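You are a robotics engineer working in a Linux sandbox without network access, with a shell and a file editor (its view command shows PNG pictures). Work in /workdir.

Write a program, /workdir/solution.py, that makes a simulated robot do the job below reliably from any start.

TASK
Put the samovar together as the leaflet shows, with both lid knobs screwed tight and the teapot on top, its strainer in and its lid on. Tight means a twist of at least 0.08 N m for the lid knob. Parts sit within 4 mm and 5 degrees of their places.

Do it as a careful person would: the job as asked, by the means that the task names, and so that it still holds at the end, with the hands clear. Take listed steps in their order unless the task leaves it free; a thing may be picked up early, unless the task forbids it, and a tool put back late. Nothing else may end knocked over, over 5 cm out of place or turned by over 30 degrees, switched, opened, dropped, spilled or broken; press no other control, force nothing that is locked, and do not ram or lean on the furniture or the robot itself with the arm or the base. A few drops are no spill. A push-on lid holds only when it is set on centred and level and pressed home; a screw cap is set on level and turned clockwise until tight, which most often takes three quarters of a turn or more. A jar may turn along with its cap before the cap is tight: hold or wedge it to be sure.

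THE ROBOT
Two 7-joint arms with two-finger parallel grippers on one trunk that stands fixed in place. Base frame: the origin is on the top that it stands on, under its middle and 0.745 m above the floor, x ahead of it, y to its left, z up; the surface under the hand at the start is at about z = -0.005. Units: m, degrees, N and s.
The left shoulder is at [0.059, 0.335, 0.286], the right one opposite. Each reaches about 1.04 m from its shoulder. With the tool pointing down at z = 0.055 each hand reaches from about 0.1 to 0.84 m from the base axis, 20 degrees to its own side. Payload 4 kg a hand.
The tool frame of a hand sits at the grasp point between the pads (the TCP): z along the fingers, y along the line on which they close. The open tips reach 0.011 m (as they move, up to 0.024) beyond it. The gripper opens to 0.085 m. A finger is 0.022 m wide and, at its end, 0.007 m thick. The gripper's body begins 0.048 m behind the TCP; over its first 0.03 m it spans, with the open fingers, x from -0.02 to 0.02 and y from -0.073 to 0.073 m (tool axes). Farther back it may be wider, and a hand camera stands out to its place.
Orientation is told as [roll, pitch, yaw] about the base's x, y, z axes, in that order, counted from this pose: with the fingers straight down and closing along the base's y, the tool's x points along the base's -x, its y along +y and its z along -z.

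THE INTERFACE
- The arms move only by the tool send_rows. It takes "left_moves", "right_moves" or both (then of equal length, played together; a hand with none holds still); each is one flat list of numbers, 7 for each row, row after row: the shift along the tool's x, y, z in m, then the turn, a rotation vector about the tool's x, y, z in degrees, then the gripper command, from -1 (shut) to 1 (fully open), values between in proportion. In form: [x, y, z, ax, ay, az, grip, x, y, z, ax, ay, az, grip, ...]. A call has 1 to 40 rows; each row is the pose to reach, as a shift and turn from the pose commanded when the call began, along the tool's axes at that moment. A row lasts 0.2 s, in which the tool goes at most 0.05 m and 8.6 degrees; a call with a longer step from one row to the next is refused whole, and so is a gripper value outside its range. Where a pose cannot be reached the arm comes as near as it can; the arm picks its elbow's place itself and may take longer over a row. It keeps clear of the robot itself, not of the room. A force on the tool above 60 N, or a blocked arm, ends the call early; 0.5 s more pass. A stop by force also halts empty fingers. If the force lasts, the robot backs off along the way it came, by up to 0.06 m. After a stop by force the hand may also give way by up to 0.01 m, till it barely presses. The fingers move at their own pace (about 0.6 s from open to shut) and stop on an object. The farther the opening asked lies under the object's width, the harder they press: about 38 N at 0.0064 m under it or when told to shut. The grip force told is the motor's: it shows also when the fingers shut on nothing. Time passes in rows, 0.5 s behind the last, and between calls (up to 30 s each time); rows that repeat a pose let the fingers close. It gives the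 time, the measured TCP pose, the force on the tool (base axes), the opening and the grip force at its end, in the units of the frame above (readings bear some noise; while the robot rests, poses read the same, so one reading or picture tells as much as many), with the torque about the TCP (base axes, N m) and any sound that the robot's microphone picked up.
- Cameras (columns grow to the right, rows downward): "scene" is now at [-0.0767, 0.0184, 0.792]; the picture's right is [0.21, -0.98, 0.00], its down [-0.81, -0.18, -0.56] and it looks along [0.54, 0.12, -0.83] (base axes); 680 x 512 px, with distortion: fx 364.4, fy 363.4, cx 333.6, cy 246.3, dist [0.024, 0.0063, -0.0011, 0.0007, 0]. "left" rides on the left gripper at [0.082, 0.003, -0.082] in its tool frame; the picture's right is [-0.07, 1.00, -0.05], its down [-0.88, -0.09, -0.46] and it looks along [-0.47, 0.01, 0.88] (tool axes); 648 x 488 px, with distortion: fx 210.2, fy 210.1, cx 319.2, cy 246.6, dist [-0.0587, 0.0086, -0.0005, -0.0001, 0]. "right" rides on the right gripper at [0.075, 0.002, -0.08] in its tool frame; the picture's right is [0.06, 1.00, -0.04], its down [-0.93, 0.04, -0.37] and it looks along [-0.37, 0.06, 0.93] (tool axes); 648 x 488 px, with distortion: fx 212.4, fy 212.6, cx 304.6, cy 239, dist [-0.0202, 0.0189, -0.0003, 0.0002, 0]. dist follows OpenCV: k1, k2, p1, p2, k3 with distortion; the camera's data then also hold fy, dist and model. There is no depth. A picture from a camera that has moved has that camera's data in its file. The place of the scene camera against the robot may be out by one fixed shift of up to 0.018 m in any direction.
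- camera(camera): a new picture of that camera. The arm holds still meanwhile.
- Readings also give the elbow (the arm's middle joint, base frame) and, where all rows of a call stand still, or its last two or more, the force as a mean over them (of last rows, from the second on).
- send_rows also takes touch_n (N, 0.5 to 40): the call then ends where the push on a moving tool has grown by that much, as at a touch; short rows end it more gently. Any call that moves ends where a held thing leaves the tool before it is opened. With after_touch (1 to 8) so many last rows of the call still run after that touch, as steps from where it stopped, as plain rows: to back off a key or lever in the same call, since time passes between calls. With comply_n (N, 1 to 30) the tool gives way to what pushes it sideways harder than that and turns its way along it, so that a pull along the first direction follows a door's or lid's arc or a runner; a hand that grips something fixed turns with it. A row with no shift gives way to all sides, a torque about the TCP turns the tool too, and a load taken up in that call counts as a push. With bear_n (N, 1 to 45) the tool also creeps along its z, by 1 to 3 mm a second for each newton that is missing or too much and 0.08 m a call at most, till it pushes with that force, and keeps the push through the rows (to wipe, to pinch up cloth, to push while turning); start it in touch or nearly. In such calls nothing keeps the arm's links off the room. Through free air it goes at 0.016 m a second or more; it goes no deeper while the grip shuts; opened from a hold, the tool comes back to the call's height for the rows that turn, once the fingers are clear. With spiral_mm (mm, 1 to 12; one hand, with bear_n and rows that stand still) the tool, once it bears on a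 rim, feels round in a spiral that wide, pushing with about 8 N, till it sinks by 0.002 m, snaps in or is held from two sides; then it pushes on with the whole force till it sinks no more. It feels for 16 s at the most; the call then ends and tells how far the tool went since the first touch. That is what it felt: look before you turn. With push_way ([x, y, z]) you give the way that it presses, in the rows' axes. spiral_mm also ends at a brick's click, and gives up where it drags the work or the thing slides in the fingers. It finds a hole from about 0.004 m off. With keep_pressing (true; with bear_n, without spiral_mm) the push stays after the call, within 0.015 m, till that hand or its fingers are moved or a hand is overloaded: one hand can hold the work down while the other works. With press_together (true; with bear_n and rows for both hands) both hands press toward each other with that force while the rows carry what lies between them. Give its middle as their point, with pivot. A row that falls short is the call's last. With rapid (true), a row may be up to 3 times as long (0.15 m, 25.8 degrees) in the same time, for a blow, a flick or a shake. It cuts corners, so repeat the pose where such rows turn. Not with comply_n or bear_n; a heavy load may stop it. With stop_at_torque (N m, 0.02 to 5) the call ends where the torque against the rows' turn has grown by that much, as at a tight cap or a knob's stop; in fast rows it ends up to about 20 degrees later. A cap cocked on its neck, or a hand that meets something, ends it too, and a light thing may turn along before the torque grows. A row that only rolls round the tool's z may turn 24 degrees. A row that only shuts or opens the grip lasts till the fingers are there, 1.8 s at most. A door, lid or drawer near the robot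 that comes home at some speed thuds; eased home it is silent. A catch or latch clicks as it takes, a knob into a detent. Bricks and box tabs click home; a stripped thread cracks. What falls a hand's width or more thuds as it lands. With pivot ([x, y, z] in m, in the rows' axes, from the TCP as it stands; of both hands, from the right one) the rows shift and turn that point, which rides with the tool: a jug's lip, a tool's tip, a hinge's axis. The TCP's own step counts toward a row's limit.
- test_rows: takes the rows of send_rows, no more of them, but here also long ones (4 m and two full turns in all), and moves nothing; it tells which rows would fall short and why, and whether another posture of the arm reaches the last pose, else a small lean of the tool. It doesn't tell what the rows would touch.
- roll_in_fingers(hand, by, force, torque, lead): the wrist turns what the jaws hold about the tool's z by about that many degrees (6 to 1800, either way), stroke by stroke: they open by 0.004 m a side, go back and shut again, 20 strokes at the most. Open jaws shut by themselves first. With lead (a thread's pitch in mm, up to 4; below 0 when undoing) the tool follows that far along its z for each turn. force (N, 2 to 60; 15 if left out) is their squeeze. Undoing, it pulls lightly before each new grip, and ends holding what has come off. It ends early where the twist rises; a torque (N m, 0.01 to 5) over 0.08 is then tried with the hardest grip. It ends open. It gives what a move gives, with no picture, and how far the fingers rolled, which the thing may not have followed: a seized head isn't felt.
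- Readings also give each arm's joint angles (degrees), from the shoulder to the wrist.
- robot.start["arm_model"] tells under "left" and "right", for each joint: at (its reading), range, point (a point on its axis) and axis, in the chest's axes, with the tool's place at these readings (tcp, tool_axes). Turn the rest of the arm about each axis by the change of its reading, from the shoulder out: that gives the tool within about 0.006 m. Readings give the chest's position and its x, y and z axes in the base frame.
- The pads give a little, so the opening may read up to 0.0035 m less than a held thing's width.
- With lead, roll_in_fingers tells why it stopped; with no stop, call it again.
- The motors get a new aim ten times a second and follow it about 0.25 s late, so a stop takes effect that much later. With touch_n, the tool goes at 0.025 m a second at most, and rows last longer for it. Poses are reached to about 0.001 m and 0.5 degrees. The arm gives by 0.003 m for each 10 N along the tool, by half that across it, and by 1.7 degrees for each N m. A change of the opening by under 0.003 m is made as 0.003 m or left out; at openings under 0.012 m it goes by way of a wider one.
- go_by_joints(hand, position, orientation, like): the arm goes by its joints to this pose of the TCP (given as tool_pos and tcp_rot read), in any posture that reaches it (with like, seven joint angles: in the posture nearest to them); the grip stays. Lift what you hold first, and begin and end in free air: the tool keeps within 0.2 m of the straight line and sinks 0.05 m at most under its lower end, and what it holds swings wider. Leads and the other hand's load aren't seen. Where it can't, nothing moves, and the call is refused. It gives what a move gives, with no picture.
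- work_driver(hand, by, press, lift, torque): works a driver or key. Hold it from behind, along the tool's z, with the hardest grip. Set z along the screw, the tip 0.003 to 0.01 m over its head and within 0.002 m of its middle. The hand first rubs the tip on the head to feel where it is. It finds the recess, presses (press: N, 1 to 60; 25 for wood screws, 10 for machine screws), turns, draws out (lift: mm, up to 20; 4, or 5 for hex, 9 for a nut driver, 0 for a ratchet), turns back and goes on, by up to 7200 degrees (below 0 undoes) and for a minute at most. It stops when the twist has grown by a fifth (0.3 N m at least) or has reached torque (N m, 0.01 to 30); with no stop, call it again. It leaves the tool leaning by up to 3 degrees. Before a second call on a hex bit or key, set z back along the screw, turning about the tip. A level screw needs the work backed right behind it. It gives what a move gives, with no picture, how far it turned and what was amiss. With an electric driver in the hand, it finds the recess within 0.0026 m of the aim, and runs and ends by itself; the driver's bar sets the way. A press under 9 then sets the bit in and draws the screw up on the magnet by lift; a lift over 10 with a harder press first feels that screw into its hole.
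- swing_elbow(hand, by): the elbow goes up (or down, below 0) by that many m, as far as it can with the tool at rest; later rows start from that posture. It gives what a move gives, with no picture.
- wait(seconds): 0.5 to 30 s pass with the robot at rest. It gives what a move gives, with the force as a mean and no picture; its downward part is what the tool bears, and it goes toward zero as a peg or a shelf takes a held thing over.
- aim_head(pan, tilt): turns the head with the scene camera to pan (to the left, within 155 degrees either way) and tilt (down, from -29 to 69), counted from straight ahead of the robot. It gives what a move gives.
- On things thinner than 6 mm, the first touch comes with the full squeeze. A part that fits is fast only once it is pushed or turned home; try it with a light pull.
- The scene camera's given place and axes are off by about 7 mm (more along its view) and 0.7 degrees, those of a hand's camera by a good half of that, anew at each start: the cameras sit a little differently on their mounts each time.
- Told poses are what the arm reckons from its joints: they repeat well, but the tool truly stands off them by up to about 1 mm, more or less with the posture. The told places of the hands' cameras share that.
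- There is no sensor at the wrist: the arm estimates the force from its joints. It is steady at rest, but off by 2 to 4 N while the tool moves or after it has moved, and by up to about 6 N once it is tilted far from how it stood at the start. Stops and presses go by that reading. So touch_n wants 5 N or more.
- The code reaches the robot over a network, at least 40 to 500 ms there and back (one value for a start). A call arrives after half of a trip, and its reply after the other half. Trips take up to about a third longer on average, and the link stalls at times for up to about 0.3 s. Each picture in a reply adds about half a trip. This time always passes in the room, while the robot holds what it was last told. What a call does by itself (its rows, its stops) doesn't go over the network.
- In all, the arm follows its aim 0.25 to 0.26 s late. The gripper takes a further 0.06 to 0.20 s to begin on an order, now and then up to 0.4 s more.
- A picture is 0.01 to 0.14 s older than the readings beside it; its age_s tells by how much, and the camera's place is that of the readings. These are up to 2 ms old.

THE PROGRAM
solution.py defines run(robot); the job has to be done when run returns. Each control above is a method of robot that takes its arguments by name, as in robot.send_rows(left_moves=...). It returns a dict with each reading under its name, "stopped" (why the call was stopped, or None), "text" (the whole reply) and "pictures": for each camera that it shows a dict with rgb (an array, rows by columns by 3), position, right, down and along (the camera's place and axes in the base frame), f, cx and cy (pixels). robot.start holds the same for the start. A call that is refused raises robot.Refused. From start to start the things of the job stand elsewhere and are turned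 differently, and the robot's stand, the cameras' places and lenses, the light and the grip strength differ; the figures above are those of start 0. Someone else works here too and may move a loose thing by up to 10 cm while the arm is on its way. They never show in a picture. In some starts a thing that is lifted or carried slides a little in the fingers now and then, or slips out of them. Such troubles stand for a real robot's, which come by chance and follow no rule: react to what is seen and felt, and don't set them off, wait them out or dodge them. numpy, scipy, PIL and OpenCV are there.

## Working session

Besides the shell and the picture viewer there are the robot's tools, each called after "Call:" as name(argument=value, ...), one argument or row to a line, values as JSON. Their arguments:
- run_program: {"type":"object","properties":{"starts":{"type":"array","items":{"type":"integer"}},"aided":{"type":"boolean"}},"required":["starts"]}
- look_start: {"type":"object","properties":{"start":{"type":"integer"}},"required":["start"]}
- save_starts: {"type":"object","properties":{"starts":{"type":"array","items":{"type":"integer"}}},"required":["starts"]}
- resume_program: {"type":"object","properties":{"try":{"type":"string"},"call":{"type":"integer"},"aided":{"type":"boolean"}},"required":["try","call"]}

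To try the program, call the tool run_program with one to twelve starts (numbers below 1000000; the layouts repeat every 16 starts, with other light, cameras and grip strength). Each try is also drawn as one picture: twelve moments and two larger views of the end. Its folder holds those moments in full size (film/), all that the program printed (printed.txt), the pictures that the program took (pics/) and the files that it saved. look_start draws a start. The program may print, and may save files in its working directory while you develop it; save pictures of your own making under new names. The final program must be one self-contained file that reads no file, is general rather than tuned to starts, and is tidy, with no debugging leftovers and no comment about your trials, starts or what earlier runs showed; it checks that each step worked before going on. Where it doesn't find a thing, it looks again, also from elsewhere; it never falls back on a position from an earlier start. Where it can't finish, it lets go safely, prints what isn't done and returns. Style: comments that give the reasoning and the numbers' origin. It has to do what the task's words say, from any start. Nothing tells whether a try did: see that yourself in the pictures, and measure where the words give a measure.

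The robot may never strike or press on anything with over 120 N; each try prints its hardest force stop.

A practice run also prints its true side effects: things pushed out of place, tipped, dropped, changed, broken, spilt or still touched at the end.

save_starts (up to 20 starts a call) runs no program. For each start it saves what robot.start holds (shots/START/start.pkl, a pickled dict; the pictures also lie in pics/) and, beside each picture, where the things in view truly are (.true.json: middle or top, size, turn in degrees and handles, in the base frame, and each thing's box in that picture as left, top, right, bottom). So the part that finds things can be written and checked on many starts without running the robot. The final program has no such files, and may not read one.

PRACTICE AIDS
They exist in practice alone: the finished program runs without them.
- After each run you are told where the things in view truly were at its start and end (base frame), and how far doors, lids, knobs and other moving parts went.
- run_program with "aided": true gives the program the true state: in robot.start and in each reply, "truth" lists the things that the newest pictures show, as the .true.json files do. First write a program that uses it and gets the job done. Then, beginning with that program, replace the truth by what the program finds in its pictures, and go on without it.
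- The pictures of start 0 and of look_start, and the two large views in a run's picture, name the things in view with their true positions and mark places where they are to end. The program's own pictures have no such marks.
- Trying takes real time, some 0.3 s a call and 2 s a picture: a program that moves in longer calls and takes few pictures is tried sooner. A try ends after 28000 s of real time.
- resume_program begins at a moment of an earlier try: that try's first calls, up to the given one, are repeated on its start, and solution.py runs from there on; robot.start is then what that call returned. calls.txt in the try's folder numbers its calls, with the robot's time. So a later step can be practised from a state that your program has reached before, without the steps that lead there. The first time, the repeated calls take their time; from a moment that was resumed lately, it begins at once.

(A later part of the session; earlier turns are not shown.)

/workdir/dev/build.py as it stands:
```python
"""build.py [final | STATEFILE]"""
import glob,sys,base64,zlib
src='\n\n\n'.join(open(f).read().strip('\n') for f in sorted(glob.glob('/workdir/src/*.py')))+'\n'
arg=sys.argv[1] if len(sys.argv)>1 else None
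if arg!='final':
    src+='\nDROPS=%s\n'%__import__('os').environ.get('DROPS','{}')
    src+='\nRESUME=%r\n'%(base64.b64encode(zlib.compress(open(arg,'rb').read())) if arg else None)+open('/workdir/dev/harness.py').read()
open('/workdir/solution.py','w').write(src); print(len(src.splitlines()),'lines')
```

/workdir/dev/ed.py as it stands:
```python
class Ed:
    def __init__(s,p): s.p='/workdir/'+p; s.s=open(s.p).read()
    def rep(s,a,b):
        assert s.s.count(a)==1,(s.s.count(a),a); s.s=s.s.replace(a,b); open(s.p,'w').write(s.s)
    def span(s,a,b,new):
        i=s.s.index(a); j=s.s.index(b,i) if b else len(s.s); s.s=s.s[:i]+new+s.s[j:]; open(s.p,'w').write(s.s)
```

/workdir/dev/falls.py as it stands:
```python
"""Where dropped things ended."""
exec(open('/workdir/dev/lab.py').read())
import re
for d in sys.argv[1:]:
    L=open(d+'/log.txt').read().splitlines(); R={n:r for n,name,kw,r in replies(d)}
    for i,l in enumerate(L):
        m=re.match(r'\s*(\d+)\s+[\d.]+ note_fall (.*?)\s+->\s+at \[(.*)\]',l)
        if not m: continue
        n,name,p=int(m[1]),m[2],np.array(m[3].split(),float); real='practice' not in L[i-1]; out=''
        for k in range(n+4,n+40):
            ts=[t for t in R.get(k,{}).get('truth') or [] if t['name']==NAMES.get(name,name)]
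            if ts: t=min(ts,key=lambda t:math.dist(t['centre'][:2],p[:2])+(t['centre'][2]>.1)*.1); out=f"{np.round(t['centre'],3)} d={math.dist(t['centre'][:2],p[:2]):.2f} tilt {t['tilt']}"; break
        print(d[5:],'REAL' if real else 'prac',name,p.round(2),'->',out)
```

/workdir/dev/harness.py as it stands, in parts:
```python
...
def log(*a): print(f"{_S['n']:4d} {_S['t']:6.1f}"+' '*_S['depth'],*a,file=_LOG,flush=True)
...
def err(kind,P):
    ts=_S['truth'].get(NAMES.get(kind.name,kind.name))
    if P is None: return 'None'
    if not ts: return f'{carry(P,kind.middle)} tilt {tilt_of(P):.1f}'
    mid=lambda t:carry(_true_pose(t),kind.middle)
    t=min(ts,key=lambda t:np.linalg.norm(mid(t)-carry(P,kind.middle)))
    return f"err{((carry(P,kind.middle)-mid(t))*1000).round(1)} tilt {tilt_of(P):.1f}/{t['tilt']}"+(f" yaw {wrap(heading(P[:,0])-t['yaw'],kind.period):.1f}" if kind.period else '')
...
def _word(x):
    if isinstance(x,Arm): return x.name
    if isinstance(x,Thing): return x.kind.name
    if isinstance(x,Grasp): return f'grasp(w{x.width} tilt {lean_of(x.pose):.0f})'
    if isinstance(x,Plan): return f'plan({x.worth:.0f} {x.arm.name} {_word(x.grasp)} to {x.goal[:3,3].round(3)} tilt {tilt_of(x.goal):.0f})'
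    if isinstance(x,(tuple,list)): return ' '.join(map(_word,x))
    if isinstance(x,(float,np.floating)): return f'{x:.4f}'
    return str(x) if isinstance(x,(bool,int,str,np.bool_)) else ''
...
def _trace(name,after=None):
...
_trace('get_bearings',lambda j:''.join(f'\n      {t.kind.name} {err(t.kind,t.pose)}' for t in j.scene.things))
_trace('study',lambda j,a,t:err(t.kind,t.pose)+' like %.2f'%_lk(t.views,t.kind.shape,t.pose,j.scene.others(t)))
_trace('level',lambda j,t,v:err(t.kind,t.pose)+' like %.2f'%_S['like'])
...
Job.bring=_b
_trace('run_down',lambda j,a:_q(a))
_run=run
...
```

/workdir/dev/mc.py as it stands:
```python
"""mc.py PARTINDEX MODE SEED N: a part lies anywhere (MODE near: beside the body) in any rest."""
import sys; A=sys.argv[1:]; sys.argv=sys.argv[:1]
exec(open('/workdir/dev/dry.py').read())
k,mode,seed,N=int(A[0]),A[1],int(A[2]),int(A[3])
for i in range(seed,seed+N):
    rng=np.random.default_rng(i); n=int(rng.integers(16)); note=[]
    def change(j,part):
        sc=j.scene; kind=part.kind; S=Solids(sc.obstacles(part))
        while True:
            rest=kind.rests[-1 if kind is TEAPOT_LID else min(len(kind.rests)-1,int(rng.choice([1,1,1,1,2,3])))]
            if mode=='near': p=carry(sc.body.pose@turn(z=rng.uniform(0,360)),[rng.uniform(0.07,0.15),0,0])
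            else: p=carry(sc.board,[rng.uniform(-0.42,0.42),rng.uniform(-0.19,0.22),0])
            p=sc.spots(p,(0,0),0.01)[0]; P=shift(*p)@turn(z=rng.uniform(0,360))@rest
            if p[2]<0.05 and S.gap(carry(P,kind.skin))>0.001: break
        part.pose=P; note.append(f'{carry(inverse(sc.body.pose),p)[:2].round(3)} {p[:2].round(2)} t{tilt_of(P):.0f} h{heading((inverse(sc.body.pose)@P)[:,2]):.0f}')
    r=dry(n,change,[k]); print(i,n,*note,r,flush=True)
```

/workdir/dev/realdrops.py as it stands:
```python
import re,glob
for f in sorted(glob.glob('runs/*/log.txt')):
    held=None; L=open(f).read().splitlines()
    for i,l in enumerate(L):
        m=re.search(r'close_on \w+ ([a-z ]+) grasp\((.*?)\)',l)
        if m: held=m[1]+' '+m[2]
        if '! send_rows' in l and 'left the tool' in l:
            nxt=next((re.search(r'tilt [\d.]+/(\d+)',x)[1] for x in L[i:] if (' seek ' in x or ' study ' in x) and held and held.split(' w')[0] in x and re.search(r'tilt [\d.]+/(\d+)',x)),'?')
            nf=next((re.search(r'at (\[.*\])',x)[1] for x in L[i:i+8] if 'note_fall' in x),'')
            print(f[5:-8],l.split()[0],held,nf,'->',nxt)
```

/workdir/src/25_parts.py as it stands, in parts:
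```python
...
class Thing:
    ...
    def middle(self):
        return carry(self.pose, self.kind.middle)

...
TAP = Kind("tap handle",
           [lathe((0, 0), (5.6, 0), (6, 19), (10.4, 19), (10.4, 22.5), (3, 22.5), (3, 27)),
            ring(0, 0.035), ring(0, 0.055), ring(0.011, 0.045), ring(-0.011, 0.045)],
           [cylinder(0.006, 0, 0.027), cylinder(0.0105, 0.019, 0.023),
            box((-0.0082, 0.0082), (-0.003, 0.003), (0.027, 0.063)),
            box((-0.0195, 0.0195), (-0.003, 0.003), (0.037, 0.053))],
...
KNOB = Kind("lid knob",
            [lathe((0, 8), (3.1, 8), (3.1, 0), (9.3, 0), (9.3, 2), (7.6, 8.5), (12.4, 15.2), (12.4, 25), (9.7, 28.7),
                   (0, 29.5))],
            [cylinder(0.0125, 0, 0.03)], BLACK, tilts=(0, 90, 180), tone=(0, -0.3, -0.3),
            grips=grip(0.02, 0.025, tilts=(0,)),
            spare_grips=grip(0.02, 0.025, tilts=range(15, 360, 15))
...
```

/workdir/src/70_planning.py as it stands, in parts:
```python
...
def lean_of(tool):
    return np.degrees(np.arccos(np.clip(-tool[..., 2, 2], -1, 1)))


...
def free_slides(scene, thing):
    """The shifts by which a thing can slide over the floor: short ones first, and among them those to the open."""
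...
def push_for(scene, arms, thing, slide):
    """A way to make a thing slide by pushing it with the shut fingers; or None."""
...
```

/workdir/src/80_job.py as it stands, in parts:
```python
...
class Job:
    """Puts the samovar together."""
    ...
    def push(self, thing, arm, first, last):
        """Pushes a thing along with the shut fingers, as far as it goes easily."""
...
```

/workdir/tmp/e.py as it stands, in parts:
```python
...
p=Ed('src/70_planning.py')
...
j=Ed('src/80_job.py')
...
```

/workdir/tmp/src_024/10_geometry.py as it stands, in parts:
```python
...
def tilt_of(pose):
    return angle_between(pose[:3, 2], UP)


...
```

```bash
cd /workdir && cat > tmp/e1.py <<'EOF'
import sys; sys.path.insert(0,'dev')
from ed import Ed
e=Ed('dev/harness.py')
e.rep("_trace('run_down'","""_nm=Job.next_move
def _n(j,p):
    if p.kind in (KNOB,TAP) and tilt_of(p.pose)>45 and p.views and not hasattr(p,'pushed'):
        p.pushed=True
        if _S['rng'].random()<DROPS.get('push',0):
            for s in sorted(free_slides(j.scene,p),key=lambda s:math.dist(p.middle+s,j.scene.body.middle))[:12]:
                u=push_for(j.scene,[j.busy],p,s)
                if u: log('practice push',s,p.middle); return u,False
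    return _nm(j,p)
Job.next_move=_n
_trace('run_down'""")
e.rep("    if isinstance(x,(tuple,list))","    if isinstance(x,Push): return f'push({x.arm.name} lean {lean_of(x.first):.0f} by {(x.last-x.first)[:3,3].round(3)})'\n    if isinstance(x,(tuple,list))")
e.rep("_trace('study',lambda j,a,t:err(t.kind,t.pose)+","_trace('study',lambda j,a,t:err(t.kind,t.pose)+f' at {t.middle.round(3)}'+")
EOF
python3 tmp/e1.py; export OMP_NUM_THREADS=1 OPENBLAS_NUM_THREADS=1; sleep 200; cut -c1-150 tmp/mc2.txt; pkill -f mc.py; (python3 dev/dry.py 0 1 2 3 4 5 6 7 > tmp/d1.txt 2>&1 &); timeout 370 python3 dev/dry.py 8 9 10 11 12 13 14 15 > tmp/d2.txt 2>&1; cat tmp/d1.txt tmp/d2.txt | cut -c1-200
```

```text
0 13 [ 0.101 -0.062] [0.36 0.09] t100 h34 152s cpu33 PUSHl40/6 tape:r20/80w tape:r40/60w tape:r0/0w
1 7 [-0.121  0.063] [0.62 0.02] t100 h-118 152s cpu22 PUSHr40/3 tape:l5/105w tape:l45/55w tape:l0/0w
2 13 [-0.041  0.129] [ 0.34 -0.15] t100 h164 145s cpu16 PUSHl40/3 tape:r25/75w tape:r40/60w tape:r0/0w
3 12 [0.011 0.134] [ 0.29 -0.11] t100 h-17 27s cpu23 <no hand can take the tap handle where it lies>
4 11 [-0.096  0.094] [ 0.41 -0.17] t100 h-165 92s cpu3 tape:r55/45w tape:r0/0w
5 10 [ 0.04  -0.104] [0.42 0.02] t100 h-127 22s cpu22 <no hand can take the tap handle where it lies>
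6 7 [-0.083 -0.092] [0.6  0.18] t100 h-146 122s cpu13 tape:l25/75w tape:l45/55w tape:l15/15w
7 15 [ 0.105 -0.079] [0.36 0.05] t100 h-148 146s cpu19 PUSHl40/3 tape:r20/120w tape:l45/55w tape:l15/15w
8 11 [ 0.095 -0.008] [0.34 0.03] t100 h56 24s cpu23 <no hand can take the tap handle where it lies>
9 6 [-0.027  0.115] [ 0.34 -0.15] t100 h53 29s cpu14 <the right arm has no free way to [ 0.41 -0.19  0.08]>
10 12 [0.036 0.132] [ 0.28 -0.09] t100 h-173 176s cpu22 PUSHl20/3 tape:r30/130w tape:l50/50w tape:l0/0
11 2 [-0.118  0.001] [ 0.45 -0.1 ] t100 h152 94s cpu3 tape:r55/45w tape:r0/0w
12 9 [0.015 0.123] [ 0.22 -0.15] t100 h-179 27s cpu26 <no hand can take the tap handle where it lies>
13 14 [ 0.083 -0.106] [0.38 0.13] t100 h-135 143s cpu14 PUSHl40/6 tape:l10/90w tape:l45/55w tape:l0/0w
0 657s cpu26 11v tape:r1/0w lidd:r0/0 lidb:r0/90 lidb:r45/45 lidb:r0/0 lidb:r15/105 lidb:r30/60 lidb:r0/0 cron:r0/0 teat:r0/0 strr:r15/15 tead:r15/15
1 676s cpu28 11v tape:r1/0w lidd:r0/0 lidb:r0/90 lidb:r45/45 lidb:r0/0 lidb:r0/90 lidb:r45/45 lidb:r0/0 cron:r0/0 teat:r0/0 strr:r15/15 tead:r0/0
2 678s cpu26 11v tape:r0/0w lidd:r1/0 lidb:r0/90 lidb:r45/45 lidb:r0/0 lidb:l21/90 lidb:l45/45 lidb:l0/0 cron:l0/0 teat:r1/0 strr:r1/0 tead:r18/45
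3 665s cpu26 11v tape:r1/0w lidd:r0/0 lidb:r15/90 lidb:r30/60 lidb:r0/0 lidb:r15/105 lidb:r30/60 lidb:r0/0 cron:r0/0 teat:r0/0 strr:r15/15 tead:r30/30
4 631s cpu20 11v tape:r1/0w lidd:r0/0 lidb:r0/90 lidb:r30/60 lidb:r0/0 lidb:l45/45 lidb:l0/0 cron:l0/0 teat:r0/0 strr:r1/0 tead:r0/0
5 634s cpu17 10v tape:l0/0w lidd:r0/0 lidb:l30/60 lidb:l0/0 lidb:l0/90 lidb:l45/45 lidb:l0/0 cron:l0/0 teat:r0/0 strr:r0/0 tead:r15/15
8 677s cpu23 11v tape:l15/15w lidd:l10/10 lidb:l30/60 lidb:l0/0 lidb:l0/90 lidb:l45/45 lidb:l0/0 cron:r0/0 teat:r8/8 strr:l29/30 tead:r15/15
9 601s cpu13 10v tape:r1/0w lidd:r0/0 lidb:r45/45 lidb:r0/0 lidb:r45/45 lidb:r0/0 cron:r0/0 teat:r0/0 strr:r15/15 tead:r0/0
10 608s cpu17 10v tape:r15/15w lidd:r0/0 lidb:r30/60 lidb:r0/0 lidb:r0/90 lidb:r30/60 lidb:r0/0 cron:r0/0 teat:r0/0 strr:r0/0 tead:r0/0
11 623s cpu18 11v tape:r0/0w lidd:r0/0 lidb:r45/135 lidb:r30/60 lidb:r0/0 lidb:r30/60 lidb:r0/0 cron:r1/0 teat:r1/0 strr:r15/15 tead:r0/0
12 657s cpu20 11v tape:l0/0w lidd:r0/0 lidb:l60/30 lidb:l0/0 lidb:l15/75 lidb:l45/45 lidb:l0/0 cron:r0/0 teat:r0/0 strr:r15/15 tead:r15/15
13 674s cpu25 11v tape:l1/0w lidd:r0/0 lidb:r15/105 lidb:r30/60 lidb:r0/0 lidb:r0/90 lidb:l30/60 lidb:l0/0 cron:r0/0 teat:r0/0 strr:r0/0 tead:r15/15
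14 668s cpu19 11v tape:l0/0w lidd:r0/0 lidb:l30/120 lidb:r45/45 lidb:r0/0 lidb:l30/60 lidb:l0/0 cron:r0/0 teat:r0/0 strr:r15/15 tead:r15/15
15 624s cpu18 10v tape:r0/0w lidd:r0/0 lidb:l45/45 lidb:l0/0 lidb:r0/90 lidb:r45/45 lidb:r0/0 cron:r0/0 teat:r1/0 strr:r1/0 tead:r0/0
```

```bash
cd /workdir && cp -r src tmp/src_026 && DROPS="{'tap handle':.35,'lid knob':.2,'crown':.25,'teapot':.3,'strainer':.35,'teapot lid':.7,'push':.3}" python3 dev/build.py
```

```text
2075 lines
```

Call:
run_program(
  starts=[256,257,258,259,260,262,263,264,266,267,270,271],
  aided=true,
)

```text
start 256: the program ran to its end; ended at 1117 s after 603 calls; force stops 0; side effects: none; picture: runs/026_start256/film.png
truly, at the start (base frame, m): tap handle middle [0.54, 0.147, 0.036], turned -46.0 degrees; samovar lid middle [0.594, -0.205, 0.022], turned -84.0 degrees; samovar crown middle [0.356, 0.2, 0.029], turned 123.0 degrees; dotted teapot middle [0.191, 0.15, 0.04], turned -57.0 degrees; tea strainer middle [0.752, -0.142, 0.023], turned -84.0 degrees; teapot lid middle [0.172, 0.331, 0.009], turned 66.0 degrees; lid knob middle [0.678, -0.006, 0.016], turned 121.0 degrees; lid knob middle [0.722, -0.064, 0.016], turned -151.0 degrees; wooden block middle [0.44, 0.16, 0.014], turned -132.0 degrees; samovar body middle [0.432, -0.006, 0.084], turned 138.0 degrees; blue board middle [0.448, 0.012, -0.001], turned 138.0 degrees
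truly, at the end (base frame, m): tap handle middle [0.489, 0.057, 0.108], turned -42.0 degrees; samovar lid middle [0.408, -0.032, 0.175], turned -43.0 degrees; samovar crown middle [0.409, -0.032, 0.192], turned 43.0 degrees; dotted teapot middle [0.407, -0.03, 0.237], turned 137.0 degrees; tea strainer middle [0.408, -0.03, 0.262], turned -55.0 degrees; teapot lid middle [0.407, -0.03, 0.289], turned -159.0 degrees; lid knob middle [0.363, 0.011, 0.182], turned -29.0 degrees; lid knob middle [0.454, -0.074, 0.182], turned 100.0 degrees; gherkin middle [0.111, -0.59, 0.162], turned -77.0 degrees; open gherkin jar middle [0.09, -0.591, 0.174], turned -117.0 degrees; gherkin middle [0.09, -0.57, 0.164], turned -37.0 degrees; samovar leaflet middle [0.471, -0.428, 0.128], turned 136.0 degrees; gherkin middle [0.033, -0.588, 0.156], turned -132.0 degrees; gherkin middle [0.018, -0.563, 0.16], turned -12.0 degrees
Trouble: the right arm stopped: practice drop.
Trouble: the lid knob is not where it was.
Trouble: the teapot does not sit in the fingers as it should.
Trouble: the right arm stopped: practice drop.
Trouble: the right arm stopped: practice drop.
The samovar is put together.

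start 257: the program ran to its end; ended at 969 s after 243 calls; force stops 0; side effects: none; picture: runs/026_start257/film.png
truly, at the start (base frame, m): tap handle middle [0.472, 0.164, 0.037], turned 127.0 degrees; samovar lid middle [0.673, -0.271, 0.023], turned 28.0 degrees; samovar crown middle [0.364, 0.186, 0.03], turned 39.0 degrees; dotted teapot middle [0.157, 0.07, 0.041], turned -39.0 degrees; tea strainer middle [0.793, -0.129, 0.024], turned -155.0 degrees; teapot lid middle [0.193, 0.224, 0.019], turned -59.0 degrees; lid knob middle [0.6, 0.012, 0.017], turned 59.0 degrees; lid knob middle [0.519, 0.113, 0.017], turned 87.0 degrees; samovar body middle [0.43, -0.04, 0.085], turned 140.0 degrees; wooden block middle [0.431, 0.126, 0.015], turned -130.0 degrees; blue board middle [0.445, -0.022, 0.0], turned 140.0 degrees; samovar leaflet middle [0.41, -0.475, 0.128], turned 147.0 degrees
truly, at the end (base frame, m): tap handle middle [0.485, 0.026, 0.109], turned 140.0 degrees; samovar lid middle [0.408, -0.068, 0.176], turned 140.0 degrees; samovar crown middle [0.364, 0.186, 0.03], turned 39.0 degrees; dotted teapot middle [0.157, 0.07, 0.041], turned -39.0 degrees; tea strainer middle [0.793, -0.129, 0.024], turned -155.0 degrees; teapot lid middle [0.193, 0.224, 0.019], turned -59.0 degrees; lid knob middle [0.648, -0.017, 0.017], turned 149.0 degrees; lid knob middle [0.468, -0.02, 0.017], turned 79.0 degrees; gherkin middle [0.082, -0.623, 0.163], turned -90.0 degrees; samovar leaflet middle [0.41, -0.475, 0.128], turned 147.0 degrees; gherkin middle [0.065, -0.599, 0.165], turned -50.0 degrees; open gherkin jar middle [0.062, -0.619, 0.175], turned -130.0 degrees; gherkin middle [0.058, -0.64, 0.162], turned -130.0 degrees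; gherkin middle [0.041, -0.615, 0.166], turned -10.0 degrees
Trouble: the right arm stopped: practice drop.
Trouble: no hand can take the lid knob where it lies.
Trouble: no hand can take the lid knob where it lies.
Trouble: no hand can take the lid knob where it lies.
Trouble: no hand can take the lid knob where it lies.
Trouble: no hand can take the lid knob where it lies.
Trouble: no hand can take the lid knob where it lies.
Trouble: no hand can take the lid knob where it lies.
Trouble: no hand can take the lid knob where it lies.
Trouble: no hand can take the lid knob where it lies.
Trouble: no hand can take the lid knob where it lies.
Trouble: no hand can take the lid knob where it lies.
Trouble: the lid knob is not where it was.
Trouble: the lid knob is not where it was.
Trouble: no hand can take the lid knob where it lies.
Trouble: no hand can take the lid knob where it lies.
Trouble: the lid knob could not be put in its place.
Not done: lid knob, lid knob, crown, teapot, strainer, teapot lid.

start 258: the program ran to its end; ended at 1582 s after 752 calls; force stops 0; side effects: none; picture: runs/026_start258/film.png
truly, at the start (base frame, m): tap handle middle [0.516, 0.159, 0.032], turned -39.0 degrees; samovar lid middle [0.53, -0.218, 0.018], turned -35.0 degrees; samovar crown middle [0.34, 0.215, 0.025], turned 107.0 degrees; dotted teapot middle [0.175, 0.123, 0.036], turned -60.0 degrees; tea strainer middle [0.719, -0.163, 0.019], turned 169.0 degrees; teapot lid middle [0.299, 0.402, 0.011], turned 174.0 degrees; lid knob middle [0.604, 0.087, 0.006], turned 74.0 degrees; lid knob middle [0.633, 0.027, 0.012], turned 8.0 degrees; samovar body middle [0.407, 0.017, 0.08], turned 129.0 degrees; wooden block middle [0.442, 0.18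, 0.01], turned -141.0 degrees; blue board middle [0.426, 0.032, -0.005], turned 129.0 degrees; samovar leaflet middle [0.377, -0.399, 0.123], turned 127.0 degrees
truly, at the end (base frame, m): tap handle middle [0.474, 0.071, 0.104], turned -51.0 degrees; samovar lid middle [0.38, -0.006, 0.171], turned -52.0 degrees; samovar crown middle [0.381, -0.006, 0.188], turned 22.0 degrees; dotted teapot middle [0.38, -0.006, 0.233], turned 129.0 degrees; tea strainer middle [0.381, -0.006, 0.258], turned -160.0 degrees; teapot lid middle [0.381, -0.005, 0.285], turned 37.0 degrees; lid knob middle [0.419, -0.055, 0.178], turned 86.0 degrees; lid knob middle [0.342, 0.043, 0.178], turned -8.0 degrees; samovar leaflet middle [0.377, -0.399, 0.123], turned 127.0 degrees
Trouble: the right arm stopped: stopped in row 4 (right hand): the held thing left the tool; the commanded pose is now the measured one.
Trouble: the tap handle is not where it was.
Trouble: the right arm stopped: stopped in row 5 (right hand): the held thing left the tool; the commanded pose is now the measured one.
Trouble: the left arm stopped: stopped in row 4 (left hand): the held thing left the tool; the commanded pose is now the measured one.
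Trouble: the right arm stopped: practice drop.
Trouble: the teapot lid is not where it was.
Trouble: the left arm stopped: practice drop.
The samovar is put together.

start 259: the program ran to its end; ended at 866 s after 445 calls; force stops 0; side effects: samovar teapot is still touched; picture: runs/026_start259/film.png
truly, at the start (base frame, m): tap handle middle [0.553, 0.068, 0.032], turned 119.0 degrees; samovar lid middle [0.657, -0.214, 0.018], turned -42.0 degrees; samovar crown middle [0.324, 0.173, 0.025], turned 128.0 degrees; dotted teapot middle [0.235, 0.049, 0.036], turned 121.0 degrees; tea strainer middle [0.573, -0.126, 0.02], turned -147.0 degrees; teapot lid middle [0.141, 0.271, 0.006], turned -133.0 degrees; lid knob middle [0.692, 0.001, 0.013], turned -144.0 degrees; lid knob middle [0.791, -0.116, 0.013], turned 132.0 degrees; samovar body middle [0.437, -0.033, 0.08], turned 141.0 degrees; wooden block middle [0.436, 0.133, 0.01], turned -129.0 degrees; samovar leaflet middle [0.446, -0.411, 0.124], turned 134.0 degrees; blue board middle [0.452, -0.014, -0.004], turned 141.0 degrees
truly, at the end (base frame, m): tap handle middle [0.491, 0.034, 0.104], turned 140.0 degrees; samovar lid middle [0.414, -0.06, 0.171], turned -39.0 degrees; samovar crown middle [0.415, -0.06, 0.188], turned 10.0 degrees; dotted teapot middle [0.273, 0.065, 0.313], turned 117.0 degrees; teapot lid middle [0.141, 0.271, 0.006], turned -133.0 degrees; lid knob middle [0.365, -0.021, 0.179], turned -4.0 degrees; samovar body middle [0.437, -0.033, 0.08], turned 141.0 degrees; wooden block middle [0.438, 0.135, 0.01], turned -127.0 degrees; blue board middle [0.452, -0.014, -0.004], turned 141.0 degrees
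Trouble: the lid knob is not where it was.
Trouble: the right arm stopped: practice drop.
Trouble: the teapot is not where it was.
Trouble: the right arm has no free way to [ 0.41 -0.06  0.31].
Trouble: the right arm has no free way to [0.29 0.05 0.13].
Trouble: the right arm has no free way to [0.29 0.05 0.13].
Trouble: the right arm has no free way to [0.29 0.05 0.13].
Trouble: the hand could not be got free.
Trouble: the right arm has no free way to [0.29 0.05 0.13].
Not done: teapot, strainer, teapot lid.

start 260: the program ran to its end; ended at 862 s after 435 calls; force stops 0; side effects: none; picture: runs/026_start260/film.png
truly, at the start (base frame, m): tap handle middle [0.575, 0.045, 0.032], turned -48.0 degrees; samovar lid middle [0.567, -0.243, 0.018], turned -20.0 degrees; samovar crown middle [0.388, 0.23, 0.025], turned -110.0 degrees; dotted teapot middle [0.19, 0.118, 0.036], turned -40.0 degrees; tea strainer middle [0.299, 0.311, 0.02], turned -148.0 degrees; teapot lid middle [0.646, -0.064, 0.015], turned 11.0 degrees; lid knob middle [0.55, 0.073, 0.013], turned -120.0 degrees; lid knob middle [0.736, -0.207, 0.013], turned 127.0 degrees; samovar body middle [0.428, -0.025, 0.08], turned 132.0 degrees; blue board middle [0.446, -0.009, -0.004], turned 132.0 degrees; wooden block middle [0.455, 0.14, 0.01], turned -138.0 degrees; samovar leaflet middle [0.391, -0.419, 0.124], turned 127.0 degrees
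truly, at the end (base frame, m): tap handle middle [0.493, 0.032, 0.104], turned -48.0 degrees; samovar lid middle [0.403, -0.048, 0.171], turned -50.0 degrees; samovar crown middle [0.403, -0.049, 0.188], turned 178.0 degrees; dotted teapot middle [0.403, -0.048, 0.233], turned 132.0 degrees; tea strainer middle [0.404, -0.048, 0.259], turned -175.0 degrees; teapot lid middle [0.403, -0.047, 0.286], turned -179.0 degrees; lid knob middle [0.443, -0.095, 0.179], turned 42.0 degrees; lid knob middle [0.362, -0.001, 0.179], turned -19.0 degrees; samovar leaflet middle [0.391, -0.419, 0.124], turned 127.0 degrees; gherkin middle [-0.004, -0.548, 0.159], turned -98.0 degrees
Trouble: the right arm stopped: practice drop.
The samovar is put together.

start 262: the program ran to its end; ended at 1059 s after 431 calls; force stops 0; side effects: none; picture: runs/026_start262/film.png
truly, at the start (base frame, m): tap handle middle [0.61, 0.011, 0.033], turned 154.0 degrees; samovar lid middle [0.654, -0.284, 0.019], turned 50.0 degrees; samovar crown middle [0.343, 0.234, 0.026], turned -176.0 degrees; dotted teapot middle [0.228, 0.092, 0.037], turned -34.0 degrees; tea strainer middle [0.77, -0.107, 0.02], turned 22.0 degrees; teapot lid middle [0.152, 0.208, 0.015], turned 9.0 degrees; lid knob middle [0.605, -0.064, 0.013], turned -127.0 degrees; lid knob middle [0.558, -0.157, 0.013], turned -122.0 degrees; samovar body middle [0.424, -0.026, 0.081], turned 137.0 degrees; samovar leaflet middle [0.428, -0.45, 0.124], turned 148.0 degrees; wooden block middle [0.435, 0.14, 0.011], turned -133.0 degrees; blue board middle [0.44, -0.008, -0.004], turned 137.0 degrees
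truly, at the end (base frame, m): tap handle middle [0.483, 0.037, 0.105], turned 137.0 degrees; samovar lid middle [0.4, -0.052, 0.172], turned 135.0 degrees; samovar crown middle [0.4, -0.052, 0.189], turned 132.0 degrees; dotted teapot middle [0.4, -0.052, 0.234], turned 137.0 degrees; tea strainer middle [0.4, -0.051, 0.259], turned 35.0 degrees; teapot lid middle [0.4, -0.051, 0.286], turned 48.0 degrees; lid knob middle [0.356, -0.008, 0.179], turned 61.0 degrees; lid knob middle [0.444, -0.095, 0.179], turned 91.0 degrees; samovar leaflet middle [0.428, -0.45, 0.124], turned 148.0 degrees; open gherkin jar middle [0.007, -0.597, 0.171], turned 179.0 degrees
Trouble: the right arm stopped: practice drop.
The samovar is put together.

start 263: the program ran to its end; ended at 1301 s after 581 calls; force stops 0; side effects: none; picture: runs/026_start263/film.png
truly, at the start (base frame, m): tap handle middle [0.45, 0.318, 0.038], turned -154.0 degrees; samovar lid middle [0.764, 0.062, 0.024], turned 70.0 degrees; samovar crown middle [0.325, 0.238, 0.031], turned -115.0 degrees; dotted teapot middle [0.247, 0.113, 0.042], turned -178.0 degrees; tea strainer middle [0.196, 0.308, 0.025], turned 76.0 degrees; teapot lid middle [0.856, 0.256, 0.02], turned 41.0 degrees; lid knob middle [0.643, 0.259, 0.018], turned -152.0 degrees; lid knob middle [0.787, 0.28, 0.018], turned -129.0 degrees; samovar body middle [0.51, 0.133, 0.086], turned 175.0 degrees; wooden block middle [0.417, 0.271, 0.016], turned -95.0 degrees; blue board middle [0.512, 0.157, 0.001], turned 175.0 degrees
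truly, at the end (base frame, m): tap handle middle [0.518, 0.219, 0.11], turned 175.0 degrees; samovar lid middle [0.508, 0.097, 0.177], turned -5.0 degrees; samovar crown middle [0.508, 0.097, 0.194], turned -160.0 degrees; dotted teapot middle [0.508, 0.098, 0.239], turned 175.0 degrees; tea strainer middle [0.508, 0.099, 0.264], turned -123.0 degrees; teapot lid middle [0.507, 0.098, 0.291], turned 140.0 degrees; lid knob middle [0.57, 0.092, 0.184], turned 85.0 degrees; lid knob middle [0.446, 0.103, 0.184], turned 41.0 degrees; gherkin middle [0.518, -0.561, 0.167], turned 25.0 degrees; tin lid middle [0.467, -0.667, 0.121], turned -95.0 degrees; gherkin middle [0.529, -0.533, 0.166], turned -15.0 degrees; open gherkin jar middle [0.537, -0.552, 0.176], turned -95.0 degrees; gherkin middle [0.545, -0.571, 0.163], turned -95.0 degrees; gherkin middle [0.556, -0.544, 0.164], turned -55.0 degrees
Trouble: the lid knob is not where it was.
Trouble: the left arm stopped: practice drop.
Trouble: the right arm stopped: practice drop.
Trouble: the left arm stopped: practice drop.
The samovar is put together.

start 264: the program ran to its end; ended at 1353 s after 617 calls; force stops 0; side effects: none; picture: runs/026_start264/film.png
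truly, at the start (base frame, m): tap handle middle [0.249, 0.358, 0.023], turned 147.0 degrees; samovar lid middle [0.754, 0.089, 0.018], turned -35.0 degrees; samovar crown middle [0.28, 0.244, 0.025], turned 151.0 degrees; dotted teapot middle [0.276, 0.077, 0.036], turned -114.0 degrees; tea strainer middle [0.855, 0.303, 0.019], turned -130.0 degrees; teapot lid middle [0.122, 0.2, 0.005], turned -116.0 degrees; lid knob middle [0.478, 0.298, 0.012], turned 144.0 degrees; lid knob middle [0.536, 0.315, 0.012], turned -150.0 degrees; samovar body middle [0.519, 0.145, 0.08], turned 177.0 degrees; blue board middle [0.52, 0.169, -0.005], turned 177.0 degrees; wooden block middle [0.421, 0.28, 0.01], turned -93.0 degrees
truly, at the end (base frame, m): tap handle middle [0.524, 0.231, 0.104], turned 175.0 degrees; samovar lid middle [0.517, 0.11, 0.171], turned -5.0 degrees; samovar crown middle [0.517, 0.111, 0.188], turned 107.0 degrees; dotted teapot middle [0.517, 0.111, 0.233], turned 177.0 degrees; tea strainer middle [0.518, 0.111, 0.258], turned -146.0 degrees; teapot lid middle [0.517, 0.111, 0.285], turned -167.0 degrees; lid knob middle [0.455, 0.116, 0.178], turned 150.0 degrees; lid knob middle [0.579, 0.105, 0.178], turned 99.0 degrees; gherkin middle [0.546, -0.548, 0.161], turned 27.0 degrees; tin lid middle [0.498, -0.656, 0.115], turned -93.0 degrees; gherkin middle [0.556, -0.521, 0.16], turned -13.0 degrees; open gherkin jar middle [0.564, -0.539, 0.17], turned -93.0 degrees; gherkin middle [0.573, -0.558, 0.157], turned -93.0 degrees; gherkin middle [0.583, -0.531, 0.158], turned -53.0 degrees
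Trouble: the left arm stopped: practice drop.
Trouble: the left arm stopped: stopped in row 20 (left hand): the held thing left the tool; the commanded pose is now the measured one.
Trouble: the teapot lid is not where it was.
Trouble: the right arm stopped: practice drop.
Trouble: the left arm stopped: stopped in row 4 (left hand): the held thing left the tool; the commanded pose is now the measured one.
The samovar is put together.

start 266: the program ran to its end; ended at 1237 s after 645 calls; force stops 0; side effects: none; picture: runs/026_start266/film.png
truly, at the start (base frame, m): tap handle middle [0.511, 0.085, 0.031], turned 52.0 degrees; samovar lid middle [0.597, -0.215, 0.017], turned 60.0 degrees; samovar crown middle [0.373, 0.2, 0.024], turned 174.0 degrees; dotted teapot middle [0.167, 0.072, 0.035], turned 134.0 degrees; tea strainer middle [0.718, -0.174, 0.019], turned 101.0 degrees; teapot lid middle [0.186, 0.201, 0.014], turned 78.0 degrees; lid knob middle [0.591, 0.013, 0.011], turned 145.0 degrees; lid knob middle [0.718, -0.126, 0.011], turned -122.0 degrees; samovar body middle [0.409, -0.064, 0.079], turned 140.0 degrees; wooden block middle [0.413, 0.102, 0.009], turned -130.0 degrees; blue board middle [0.425, -0.046, -0.005], turned 140.0 degrees
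truly, at the end (base frame, m): tap handle middle [0.465, 0.0, 0.103], turned -40.0 degrees; samovar lid middle [0.387, -0.091, 0.17], turned 138.0 degrees; samovar crown middle [0.388, -0.091, 0.187], turned 84.0 degrees; dotted teapot middle [0.387, -0.09, 0.232], turned 139.0 degrees; tea strainer middle [0.386, -0.091, 0.258], turned 119.0 degrees; teapot lid middle [0.387, -0.092, 0.285], turned 54.0 degrees; lid knob middle [0.341, -0.05, 0.177], turned 119.0 degrees; lid knob middle [0.433, -0.133, 0.177], turned -110.0 degrees; samovar leaflet middle [0.436, -0.464, 0.123], turned 142.0 degrees; gherkin middle [0.054, -0.643, 0.158], turned -90.0 degrees; gherkin middle [0.037, -0.618, 0.159], turned -50.0 degrees; open gherkin jar middle [0.033, -0.638, 0.169], turned -130.0 degrees; gherkin middle [0.029, -0.659, 0.156], turned -130.0 degrees; gherkin middle [0.013, -0.634, 0.161], turned -10.0 degrees
Trouble: the right arm stopped: stopped in row 4 (right hand): the held thing left the tool; the commanded pose is now the measured one.
Trouble: the lid knob is not where it was.
Trouble: the right arm stopped: practice drop.
Trouble: the right arm stopped: practice drop.
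Trouble: the right arm stopped: stopped in row 4 (right hand): the held thing left the tool; the commanded pose is now the measured one.
Trouble: the right arm stopped: stopped in row 4 (right hand): the held thing left the tool; the commanded pose is now the measured one.
Trouble: the right arm stopped: practice drop.
The samovar is put together.

start 267: the program ran to its end; ended at 1387 s after 594 calls; force stops 0; side effects: none; picture: runs/026_start267/film.png
truly, at the start (base frame, m): tap handle middle [0.525, 0.119, 0.038], turned -172.0 degrees; samovar lid middle [0.6, -0.2, 0.024], turned 57.0 degrees; samovar crown middle [0.382, 0.269, 0.031], turned 8.0 degrees; dotted teapot middle [0.223, 0.119, 0.042], turned 124.0 degrees; tea strainer middle [0.755, -0.141, 0.026], turned -130.0 degrees; teapot lid middle [0.279, 0.331, 0.021], turned 46.0 degrees; lid knob middle [0.664, 0.053, 0.012], turned 16.0 degrees; lid knob middle [0.704, -0.077, 0.019], turned 103.0 degrees; samovar body middle [0.425, -0.014, 0.086], turned 138.0 degrees; wooden block middle [0.434, 0.152, 0.016], turned -132.0 degrees; blue board middle [0.441, 0.003, 0.002], turned 138.0 degrees
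truly, at the end (base frame, m): tap handle middle [0.483, 0.049, 0.11], turned 138.0 degrees; samovar lid middle [0.402, -0.04, 0.177], turned 136.0 degrees; samovar crown middle [0.402, -0.041, 0.194], turned -44.0 degrees; dotted teapot middle [0.402, -0.041, 0.239], turned 138.0 degrees; tea strainer middle [0.403, -0.042, 0.265], turned -116.0 degrees; teapot lid middle [0.403, -0.043, 0.292], turned -30.0 degrees; lid knob middle [0.357, 0.002, 0.184], turned -128.0 degrees; lid knob middle [0.446, -0.084, 0.184], turned -131.0 degrees; gherkin middle [0.051, -0.581, 0.165], turned -92.0 degrees; samovar leaflet middle [0.463, -0.447, 0.13], turned 143.0 degrees; gherkin middle [0.035, -0.556, 0.166], turned -52.0 degrees; open gherkin jar middle [0.031, -0.576, 0.176], turned -132.0 degrees; gherkin middle [0.026, -0.596, 0.163], turned -132.0 degrees; gherkin middle [0.01, -0.571, 0.168], turned -12.0 degrees
Trouble: the right arm stopped: practice drop.
Trouble: the right arm stopped: practice drop.
Trouble: the right arm stopped: practice drop.
The samovar is put together.

start 270: the program ran to its end; ended at 2696 s after 1140 calls; force stops 0; side effects: none; picture: runs/026_start270/film.png
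truly, at the start (base frame, m): tap handle middle [0.588, 0.079, 0.035], turned -134.0 degrees; samovar lid middle [0.547, -0.178, 0.021], turned 95.0 degrees; samovar crown middle [0.252, 0.196, 0.028], turned 56.0 degrees; dotted teapot middle [0.161, 0.109, 0.039], turned -47.0 degrees; tea strainer middle [0.738, -0.11, 0.022], turned -179.0 degrees; teapot lid middle [0.19, 0.314, 0.017], turned -145.0 degrees; lid knob middle [0.472, 0.167, 0.015], turned 4.0 degrees; lid knob middle [0.555, 0.103, 0.015], turned -164.0 degrees; samovar body middle [0.399, 0.019, 0.083], turned 139.0 degrees; wooden block middle [0.405, 0.185, 0.013], turned -131.0 degrees; blue board middle [0.415, 0.037, -0.002], turned 139.0 degrees; samovar leaflet middle [0.461, -0.414, 0.127], turned 147.0 degrees
truly, at the end (base frame, m): tap handle middle [0.455, 0.085, 0.107], turned -41.0 degrees; samovar lid middle [0.376, -0.007, 0.174], turned 139.0 degrees; samovar crown middle [0.377, -0.007, 0.191], turned -5.0 degrees; dotted teapot middle [0.375, -0.006, 0.236], turned 139.0 degrees; tea strainer middle [0.374, -0.007, 0.261], turned -44.0 degrees; teapot lid middle [0.373, -0.006, 0.288], turned -179.0 degrees; lid knob middle [0.329, 0.033, 0.181], turned 125.0 degrees; lid knob middle [0.423, -0.048, 0.181], turned 136.0 degrees; gherkin middle [0.037, -0.556, 0.161], turned -91.0 degrees; samovar leaflet middle [0.461, -0.414, 0.127], turned 147.0 degrees; open gherkin jar middle [0.017, -0.551, 0.173], turned -131.0 degrees; gherkin middle [0.021, -0.531, 0.163], turned -51.0 degrees; gherkin middle [0.013, -0.572, 0.16], turned -131.0 degrees; gherkin middle [-0.003, -0.547, 0.164], turned -11.0 degrees
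Trouble: the right arm stopped: practice drop.
Trouble: the right arm stopped: practice drop.
Trouble: the left arm stopped: practice drop.
Trouble: the lid knob is not where it was.
Trouble: the left arm stopped: stopped in row 5 (left hand): the held thing left the tool; the commanded pose is now the measured one.
Trouble: the left arm stopped: stopped in row 6 (left hand): the held thing left the tool; the commanded pose is now the measured one.
Trouble: the right arm stopped: practice drop.
Trouble: the strainer is not where it was.
Trouble: the strainer is not where it was.
Trouble: the strainer is not where it was.
Trouble: the strainer is not where it was.
Trouble: the right arm stopped: practice drop.
The samovar is put together.

start 271: the program ran to its end; ended at 2657 s after 1130 calls; force stops 0; side effects: samovar strainer on the floor; picture: runs/026_start271/film.png
truly, at the start (base frame, m): tap handle middle [0.528, 0.117, 0.03], turned -104.0 degrees; samovar lid middle [0.56, -0.231, 0.025], turned 162.0 degrees; samovar crown middle [0.357, 0.192, 0.032], turned -108.0 degrees; dotted teapot middle [0.147, 0.063, 0.043], turned 113.0 degrees; tea strainer middle [0.722, -0.101, 0.026], turned -73.0 degrees; teapot lid middle [0.242, 0.277, 0.021], turned -30.0 degrees; lid knob middle [0.63, -0.069, 0.019], turned -136.0 degrees; lid knob middle [0.575, 0.049, 0.019], turned -127.0 degrees; samovar body middle [0.414, -0.052, 0.087], turned 140.0 degrees; wooden block middle [0.417, 0.115, 0.017], turned -130.0 degrees; blue board middle [0.429, -0.033, 0.002], turned 140.0 degrees; samovar leaflet middle [0.455, -0.44, 0.13], turned 137.0 degrees
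truly, at the end (base frame, m): tap handle middle [0.47, 0.013, 0.111], turned 139.0 degrees; samovar lid middle [0.391, -0.079, 0.178], turned 138.0 degrees; samovar crown middle [0.392, -0.078, 0.195], turned 170.0 degrees; dotted teapot middle [0.391, -0.079, 0.24], turned 140.0 degrees; teapot lid middle [0.242, 0.277, 0.021], turned -30.0 degrees; lid knob middle [0.437, -0.12, 0.185], turned 92.0 degrees; lid knob middle [0.345, -0.037, 0.185], turned -165.0 degrees; gherkin middle [0.057, -0.629, 0.165], turned -90.0 degrees; samovar leaflet middle [0.455, -0.44, 0.13], turned 137.0 degrees; gherkin middle [0.041, -0.604, 0.167], turned -50.0 degrees; open gherkin jar middle [0.036, -0.625, 0.177], turned -130.0 degrees; gherkin middle [0.032, -0.645, 0.164], turned -130.0 degrees; gherkin middle [0.016, -0.621, 0.168], turned -10.0 degrees
Trouble: the left arm stopped: practice drop.
Trouble: the left arm stopped: practice drop.
Trouble: the lid knob is not where it was.
Trouble: the right arm stopped: practice drop.
Trouble: the crown is not where it was.
Trouble: the right arm stopped: practice drop.
Trouble: the strainer is not where it was.
Trouble: the strainer is not where it was.
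Trouble: the strainer is not where it was.
Trouble: no hand can take the strainer where it lies.
Trouble: no hand can take the strainer where it lies.
Trouble: no hand can take the strainer where it lies.
Trouble: the strainer is not where it was.
Trouble: the strainer is not where it was.
Trouble: the strainer is not where it was.
Trouble: the strainer is not where it was.
Trouble: the strainer was not found.
Trouble: the strainer is not where it was.
Trouble: the strainer is not where it was.
Trouble: the strainer is not where it was.
Trouble: the strainer is not where it was.
Trouble: the strainer could not be put in its place.
Not done: strainer, teapot lid.
```

```bash
cd /workdir; python3 dev/realdrops.py | grep ^026; export OMP_NUM_THREADS=1 OPENBLAS_NUM_THREADS=1; python3 dev/falls.py runs/026* | cut -c5-110; grep -h -A3 "practice push" runs/026*/log.txt | grep -v "==" | sed -E 's/ +/ /g' | cut -c1-140 | head -40
```

```text
026_start258 57 tap handle w0.0385 tilt 0 [0.4733 0.0715 0.1077] -> 101
026_start258 142 tap handle w0.021 tilt 55 [ 0.6414 -0.0359  0.1279] -> 101
026_start258 218 tap handle w0.021 tilt 60 [ 0.6298 -0.046   0.1226] -> 101
026_start264 172 lid knob w0.025 tilt 45 [0.7287 0.1616 0.1226] -> 90
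026_start264 573 teapot lid w0.0145 tilt 0 [0.686  0.3007 0.0449] -> 0
026_start266 73 lid w0.048 tilt 0 [ 0.5975 -0.2149  0.0414] -> 0
026_start266 458 crown w0.0045 tilt 0 [0.3734 0.1998 0.0445] -> 0
026_start266 486 crown w0.0045 tilt 0 [0.399  0.1799 0.0441] -> 0
026_start270 538 lid knob w0.025 tilt 0 [ 0.5124 -0.0392  0.1747] -> 90
026_start270 593 lid knob w0.025 tilt 90 [ 0.5902 -0.0987  0.1193] -> 90
start256 prac lid knob [ 0.58 -0.01  0.15] -> [0.604 0.026 0.016] d=0.04 tilt 90
start256 prac teapot [0.23 0.14 0.14] -> [0.27  0.139 0.04 ] d=0.04 tilt 0
start256 prac teapot lid [0.4  0.02 0.3 ] -> [0.374 0.089 0.018] d=0.07 tilt 0
start257 prac lid knob [ 0.63 -0.11  0.12] -> [ 0.648 -0.017  0.017] d=0.10 tilt 90
start258 REAL tap handle [0.47 0.07 0.11] -> [0.486 0.08  0.009] d=0.02 tilt 101
start258 REAL tap handle [ 0.64 -0.04  0.13] -> [ 0.666 -0.123  0.009] d=0.09 tilt 101
start258 REAL tap handle [ 0.63 -0.05  0.12] -> [ 0.666 -0.147  0.009] d=0.11 tilt 101
start258 prac teapot [0.27 0.1  0.18] -> [0.192 0.084 0.044] d=0.08 tilt 56
start258 prac teapot lid [0.43 0.22 0.2 ] -> [0.402 0.294 0.014] d=0.08 tilt 0
start259 prac crown [0.4  0.03 0.22] -> [0.397 0.095 0.025] d=0.07 tilt 0
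start260 prac teapot lid [ 0.44 -0.04  0.33] -> [ 0.511 -0.032  0.015] d=0.07 tilt 0
start262 prac teapot lid [0.29 0.14 0.17] -> [0.238 0.283 0.015] d=0.15 tilt 140
start263 prac lid knob [0.62 0.14 0.21] -> [0.727 0.201 0.021] d=0.13 tilt 0
start263 prac teapot [0.39 0.15 0.21] -> [0.285 0.138 0.042] d=0.10 tilt 0
start263 prac teapot lid [0.56 0.1  0.32] -> [0.698 0.152 0.02 ] d=0.15 tilt 0
start264 prac lid knob [0.71 0.21 0.17] -> [0.816 0.094 0.012] d=0.16 tilt 90
start264 REAL lid knob [0.73 0.16 0.12] -> [0.645 0.056 0.012] d=0.13 tilt 90
start264 prac teapot lid [0.29 0.19 0.35] -> [0.137 0.144 0.005] d=0.16 tilt 140
start264 REAL teapot lid [0.69 0.3  0.04] -> [0.691 0.306 0.014] d=0.01 tilt 0
start266 REAL lid [ 0.6  -0.21  0.04] -> [ 0.596 -0.215  0.017] d=0.00 tilt 0
start266 prac lid knob [ 0.39 -0.04  0.23] -> [ 0.52  -0.034  0.011] d=0.13 tilt 90
start266 prac lid knob [ 0.57 -0.26  0.14] -> [ 0.566 -0.165  0.011] d=0.09 tilt 90
start266 REAL crown [0.37 0.2  0.04] -> [0.398 0.181 0.024] d=0.03 tilt 0
start266 REAL crown [0.4  0.18 0.04] -> [0.406 0.171 0.024] d=0.01 tilt 0
start266 prac strainer [ 0.58 -0.1   0.23] -> [ 0.658 -0.132  0.019] d=0.09 tilt 0
start267 prac lid knob [ 0.65 -0.13  0.13] -> [ 0.704 -0.077  0.019] d=0.08 tilt 90
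start267 prac lid knob [0.63 0.02 0.12] -> [ 0.639 -0.012  0.019] d=0.03 tilt 90
start267 prac teapot lid [ 0.41 -0.01  0.32] -> [0.458 0.106 0.02 ] d=0.12 tilt 140
start270 prac tap handle [0.54 0.09 0.11] -> [0.53  0.084 0.012] d=0.01 tilt 101
start270 prac lid knob [0.37 0.02 0.24] -> [ 0.502 -0.038  0.018] d=0.14 tilt 180
start270 prac lid knob [ 0.6  -0.04  0.16] -> [0.531 0.002 0.015] d=0.08 tilt 90
start270 REAL lid knob [ 0.51 -0.04  0.17] -> [ 0.541 -0.007  0.015] d=0.04 tilt 90
start270 REAL lid knob [ 0.59 -0.1   0.12] -> [ 0.579 -0.061  0.015] d=0.04 tilt 90
start270 prac strainer [ 0.42 -0.    0.3 ] -> [0.432 0.217 0.026] d=0.22 tilt 74
start270 prac teapot lid [0.34 0.18 0.21] -> [0.3   0.257 0.017] d=0.09 tilt 0
start271 prac lid knob [ 0.46 -0.03  0.21] -> [ 0.63  -0.069  0.019] d=0.18 tilt 90
start271 prac lid knob [ 0.63 -0.05  0.15] -> [ 0.63  -0.069  0.019] d=0.02 tilt 90
start271 prac crown [ 0.39 -0.06  0.24] -> [0.438 0.115 0.035] d=0.18 tilt 175
start271 prac strainer [ 0.51 -0.06  0.29] -> [ 0.612 -0.025 -0.723] d=0.10 tilt 0
 95 200.0 practice push [-0.0869 0.0233 0. ] [ 0.7911 -0.1152 0.0132]
 95 200.0 prepare lid knob -> push(right lean 20 by [-0.104 0.028 0. ]) False [4s]
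 101 218.9 push lid knob right -> 
--
 89 222.0 practice push [-0.0636 -0.0636 0. ] [0.6423 0.2577 0.0174]
 89 222.0 prepare lid knob -> push(left lean 20 by [-0.068 -0.068 0. ]) False [4s]
 95 243.4 push lid knob left -> 
--
 400 895.7 practice push [-0.0779 -0.045 0. ] [0.5529 0.1085 0.0152]
 400 895.7 prepare lid knob -> push(left lean 20 by [-0.083 -0.048 0. ]) False 
 406 914.4 push lid knob left -> 
--
 309 606.5 practice push [-0.09 0. 0. ] [ 0.6299 -0.0699 0.019 ]
 309 606.5 prepare lid knob -> push(right lean 0 by [-0.096 0. 0. ]) False [4s]
 315 623.2 push lid knob right -> 
```

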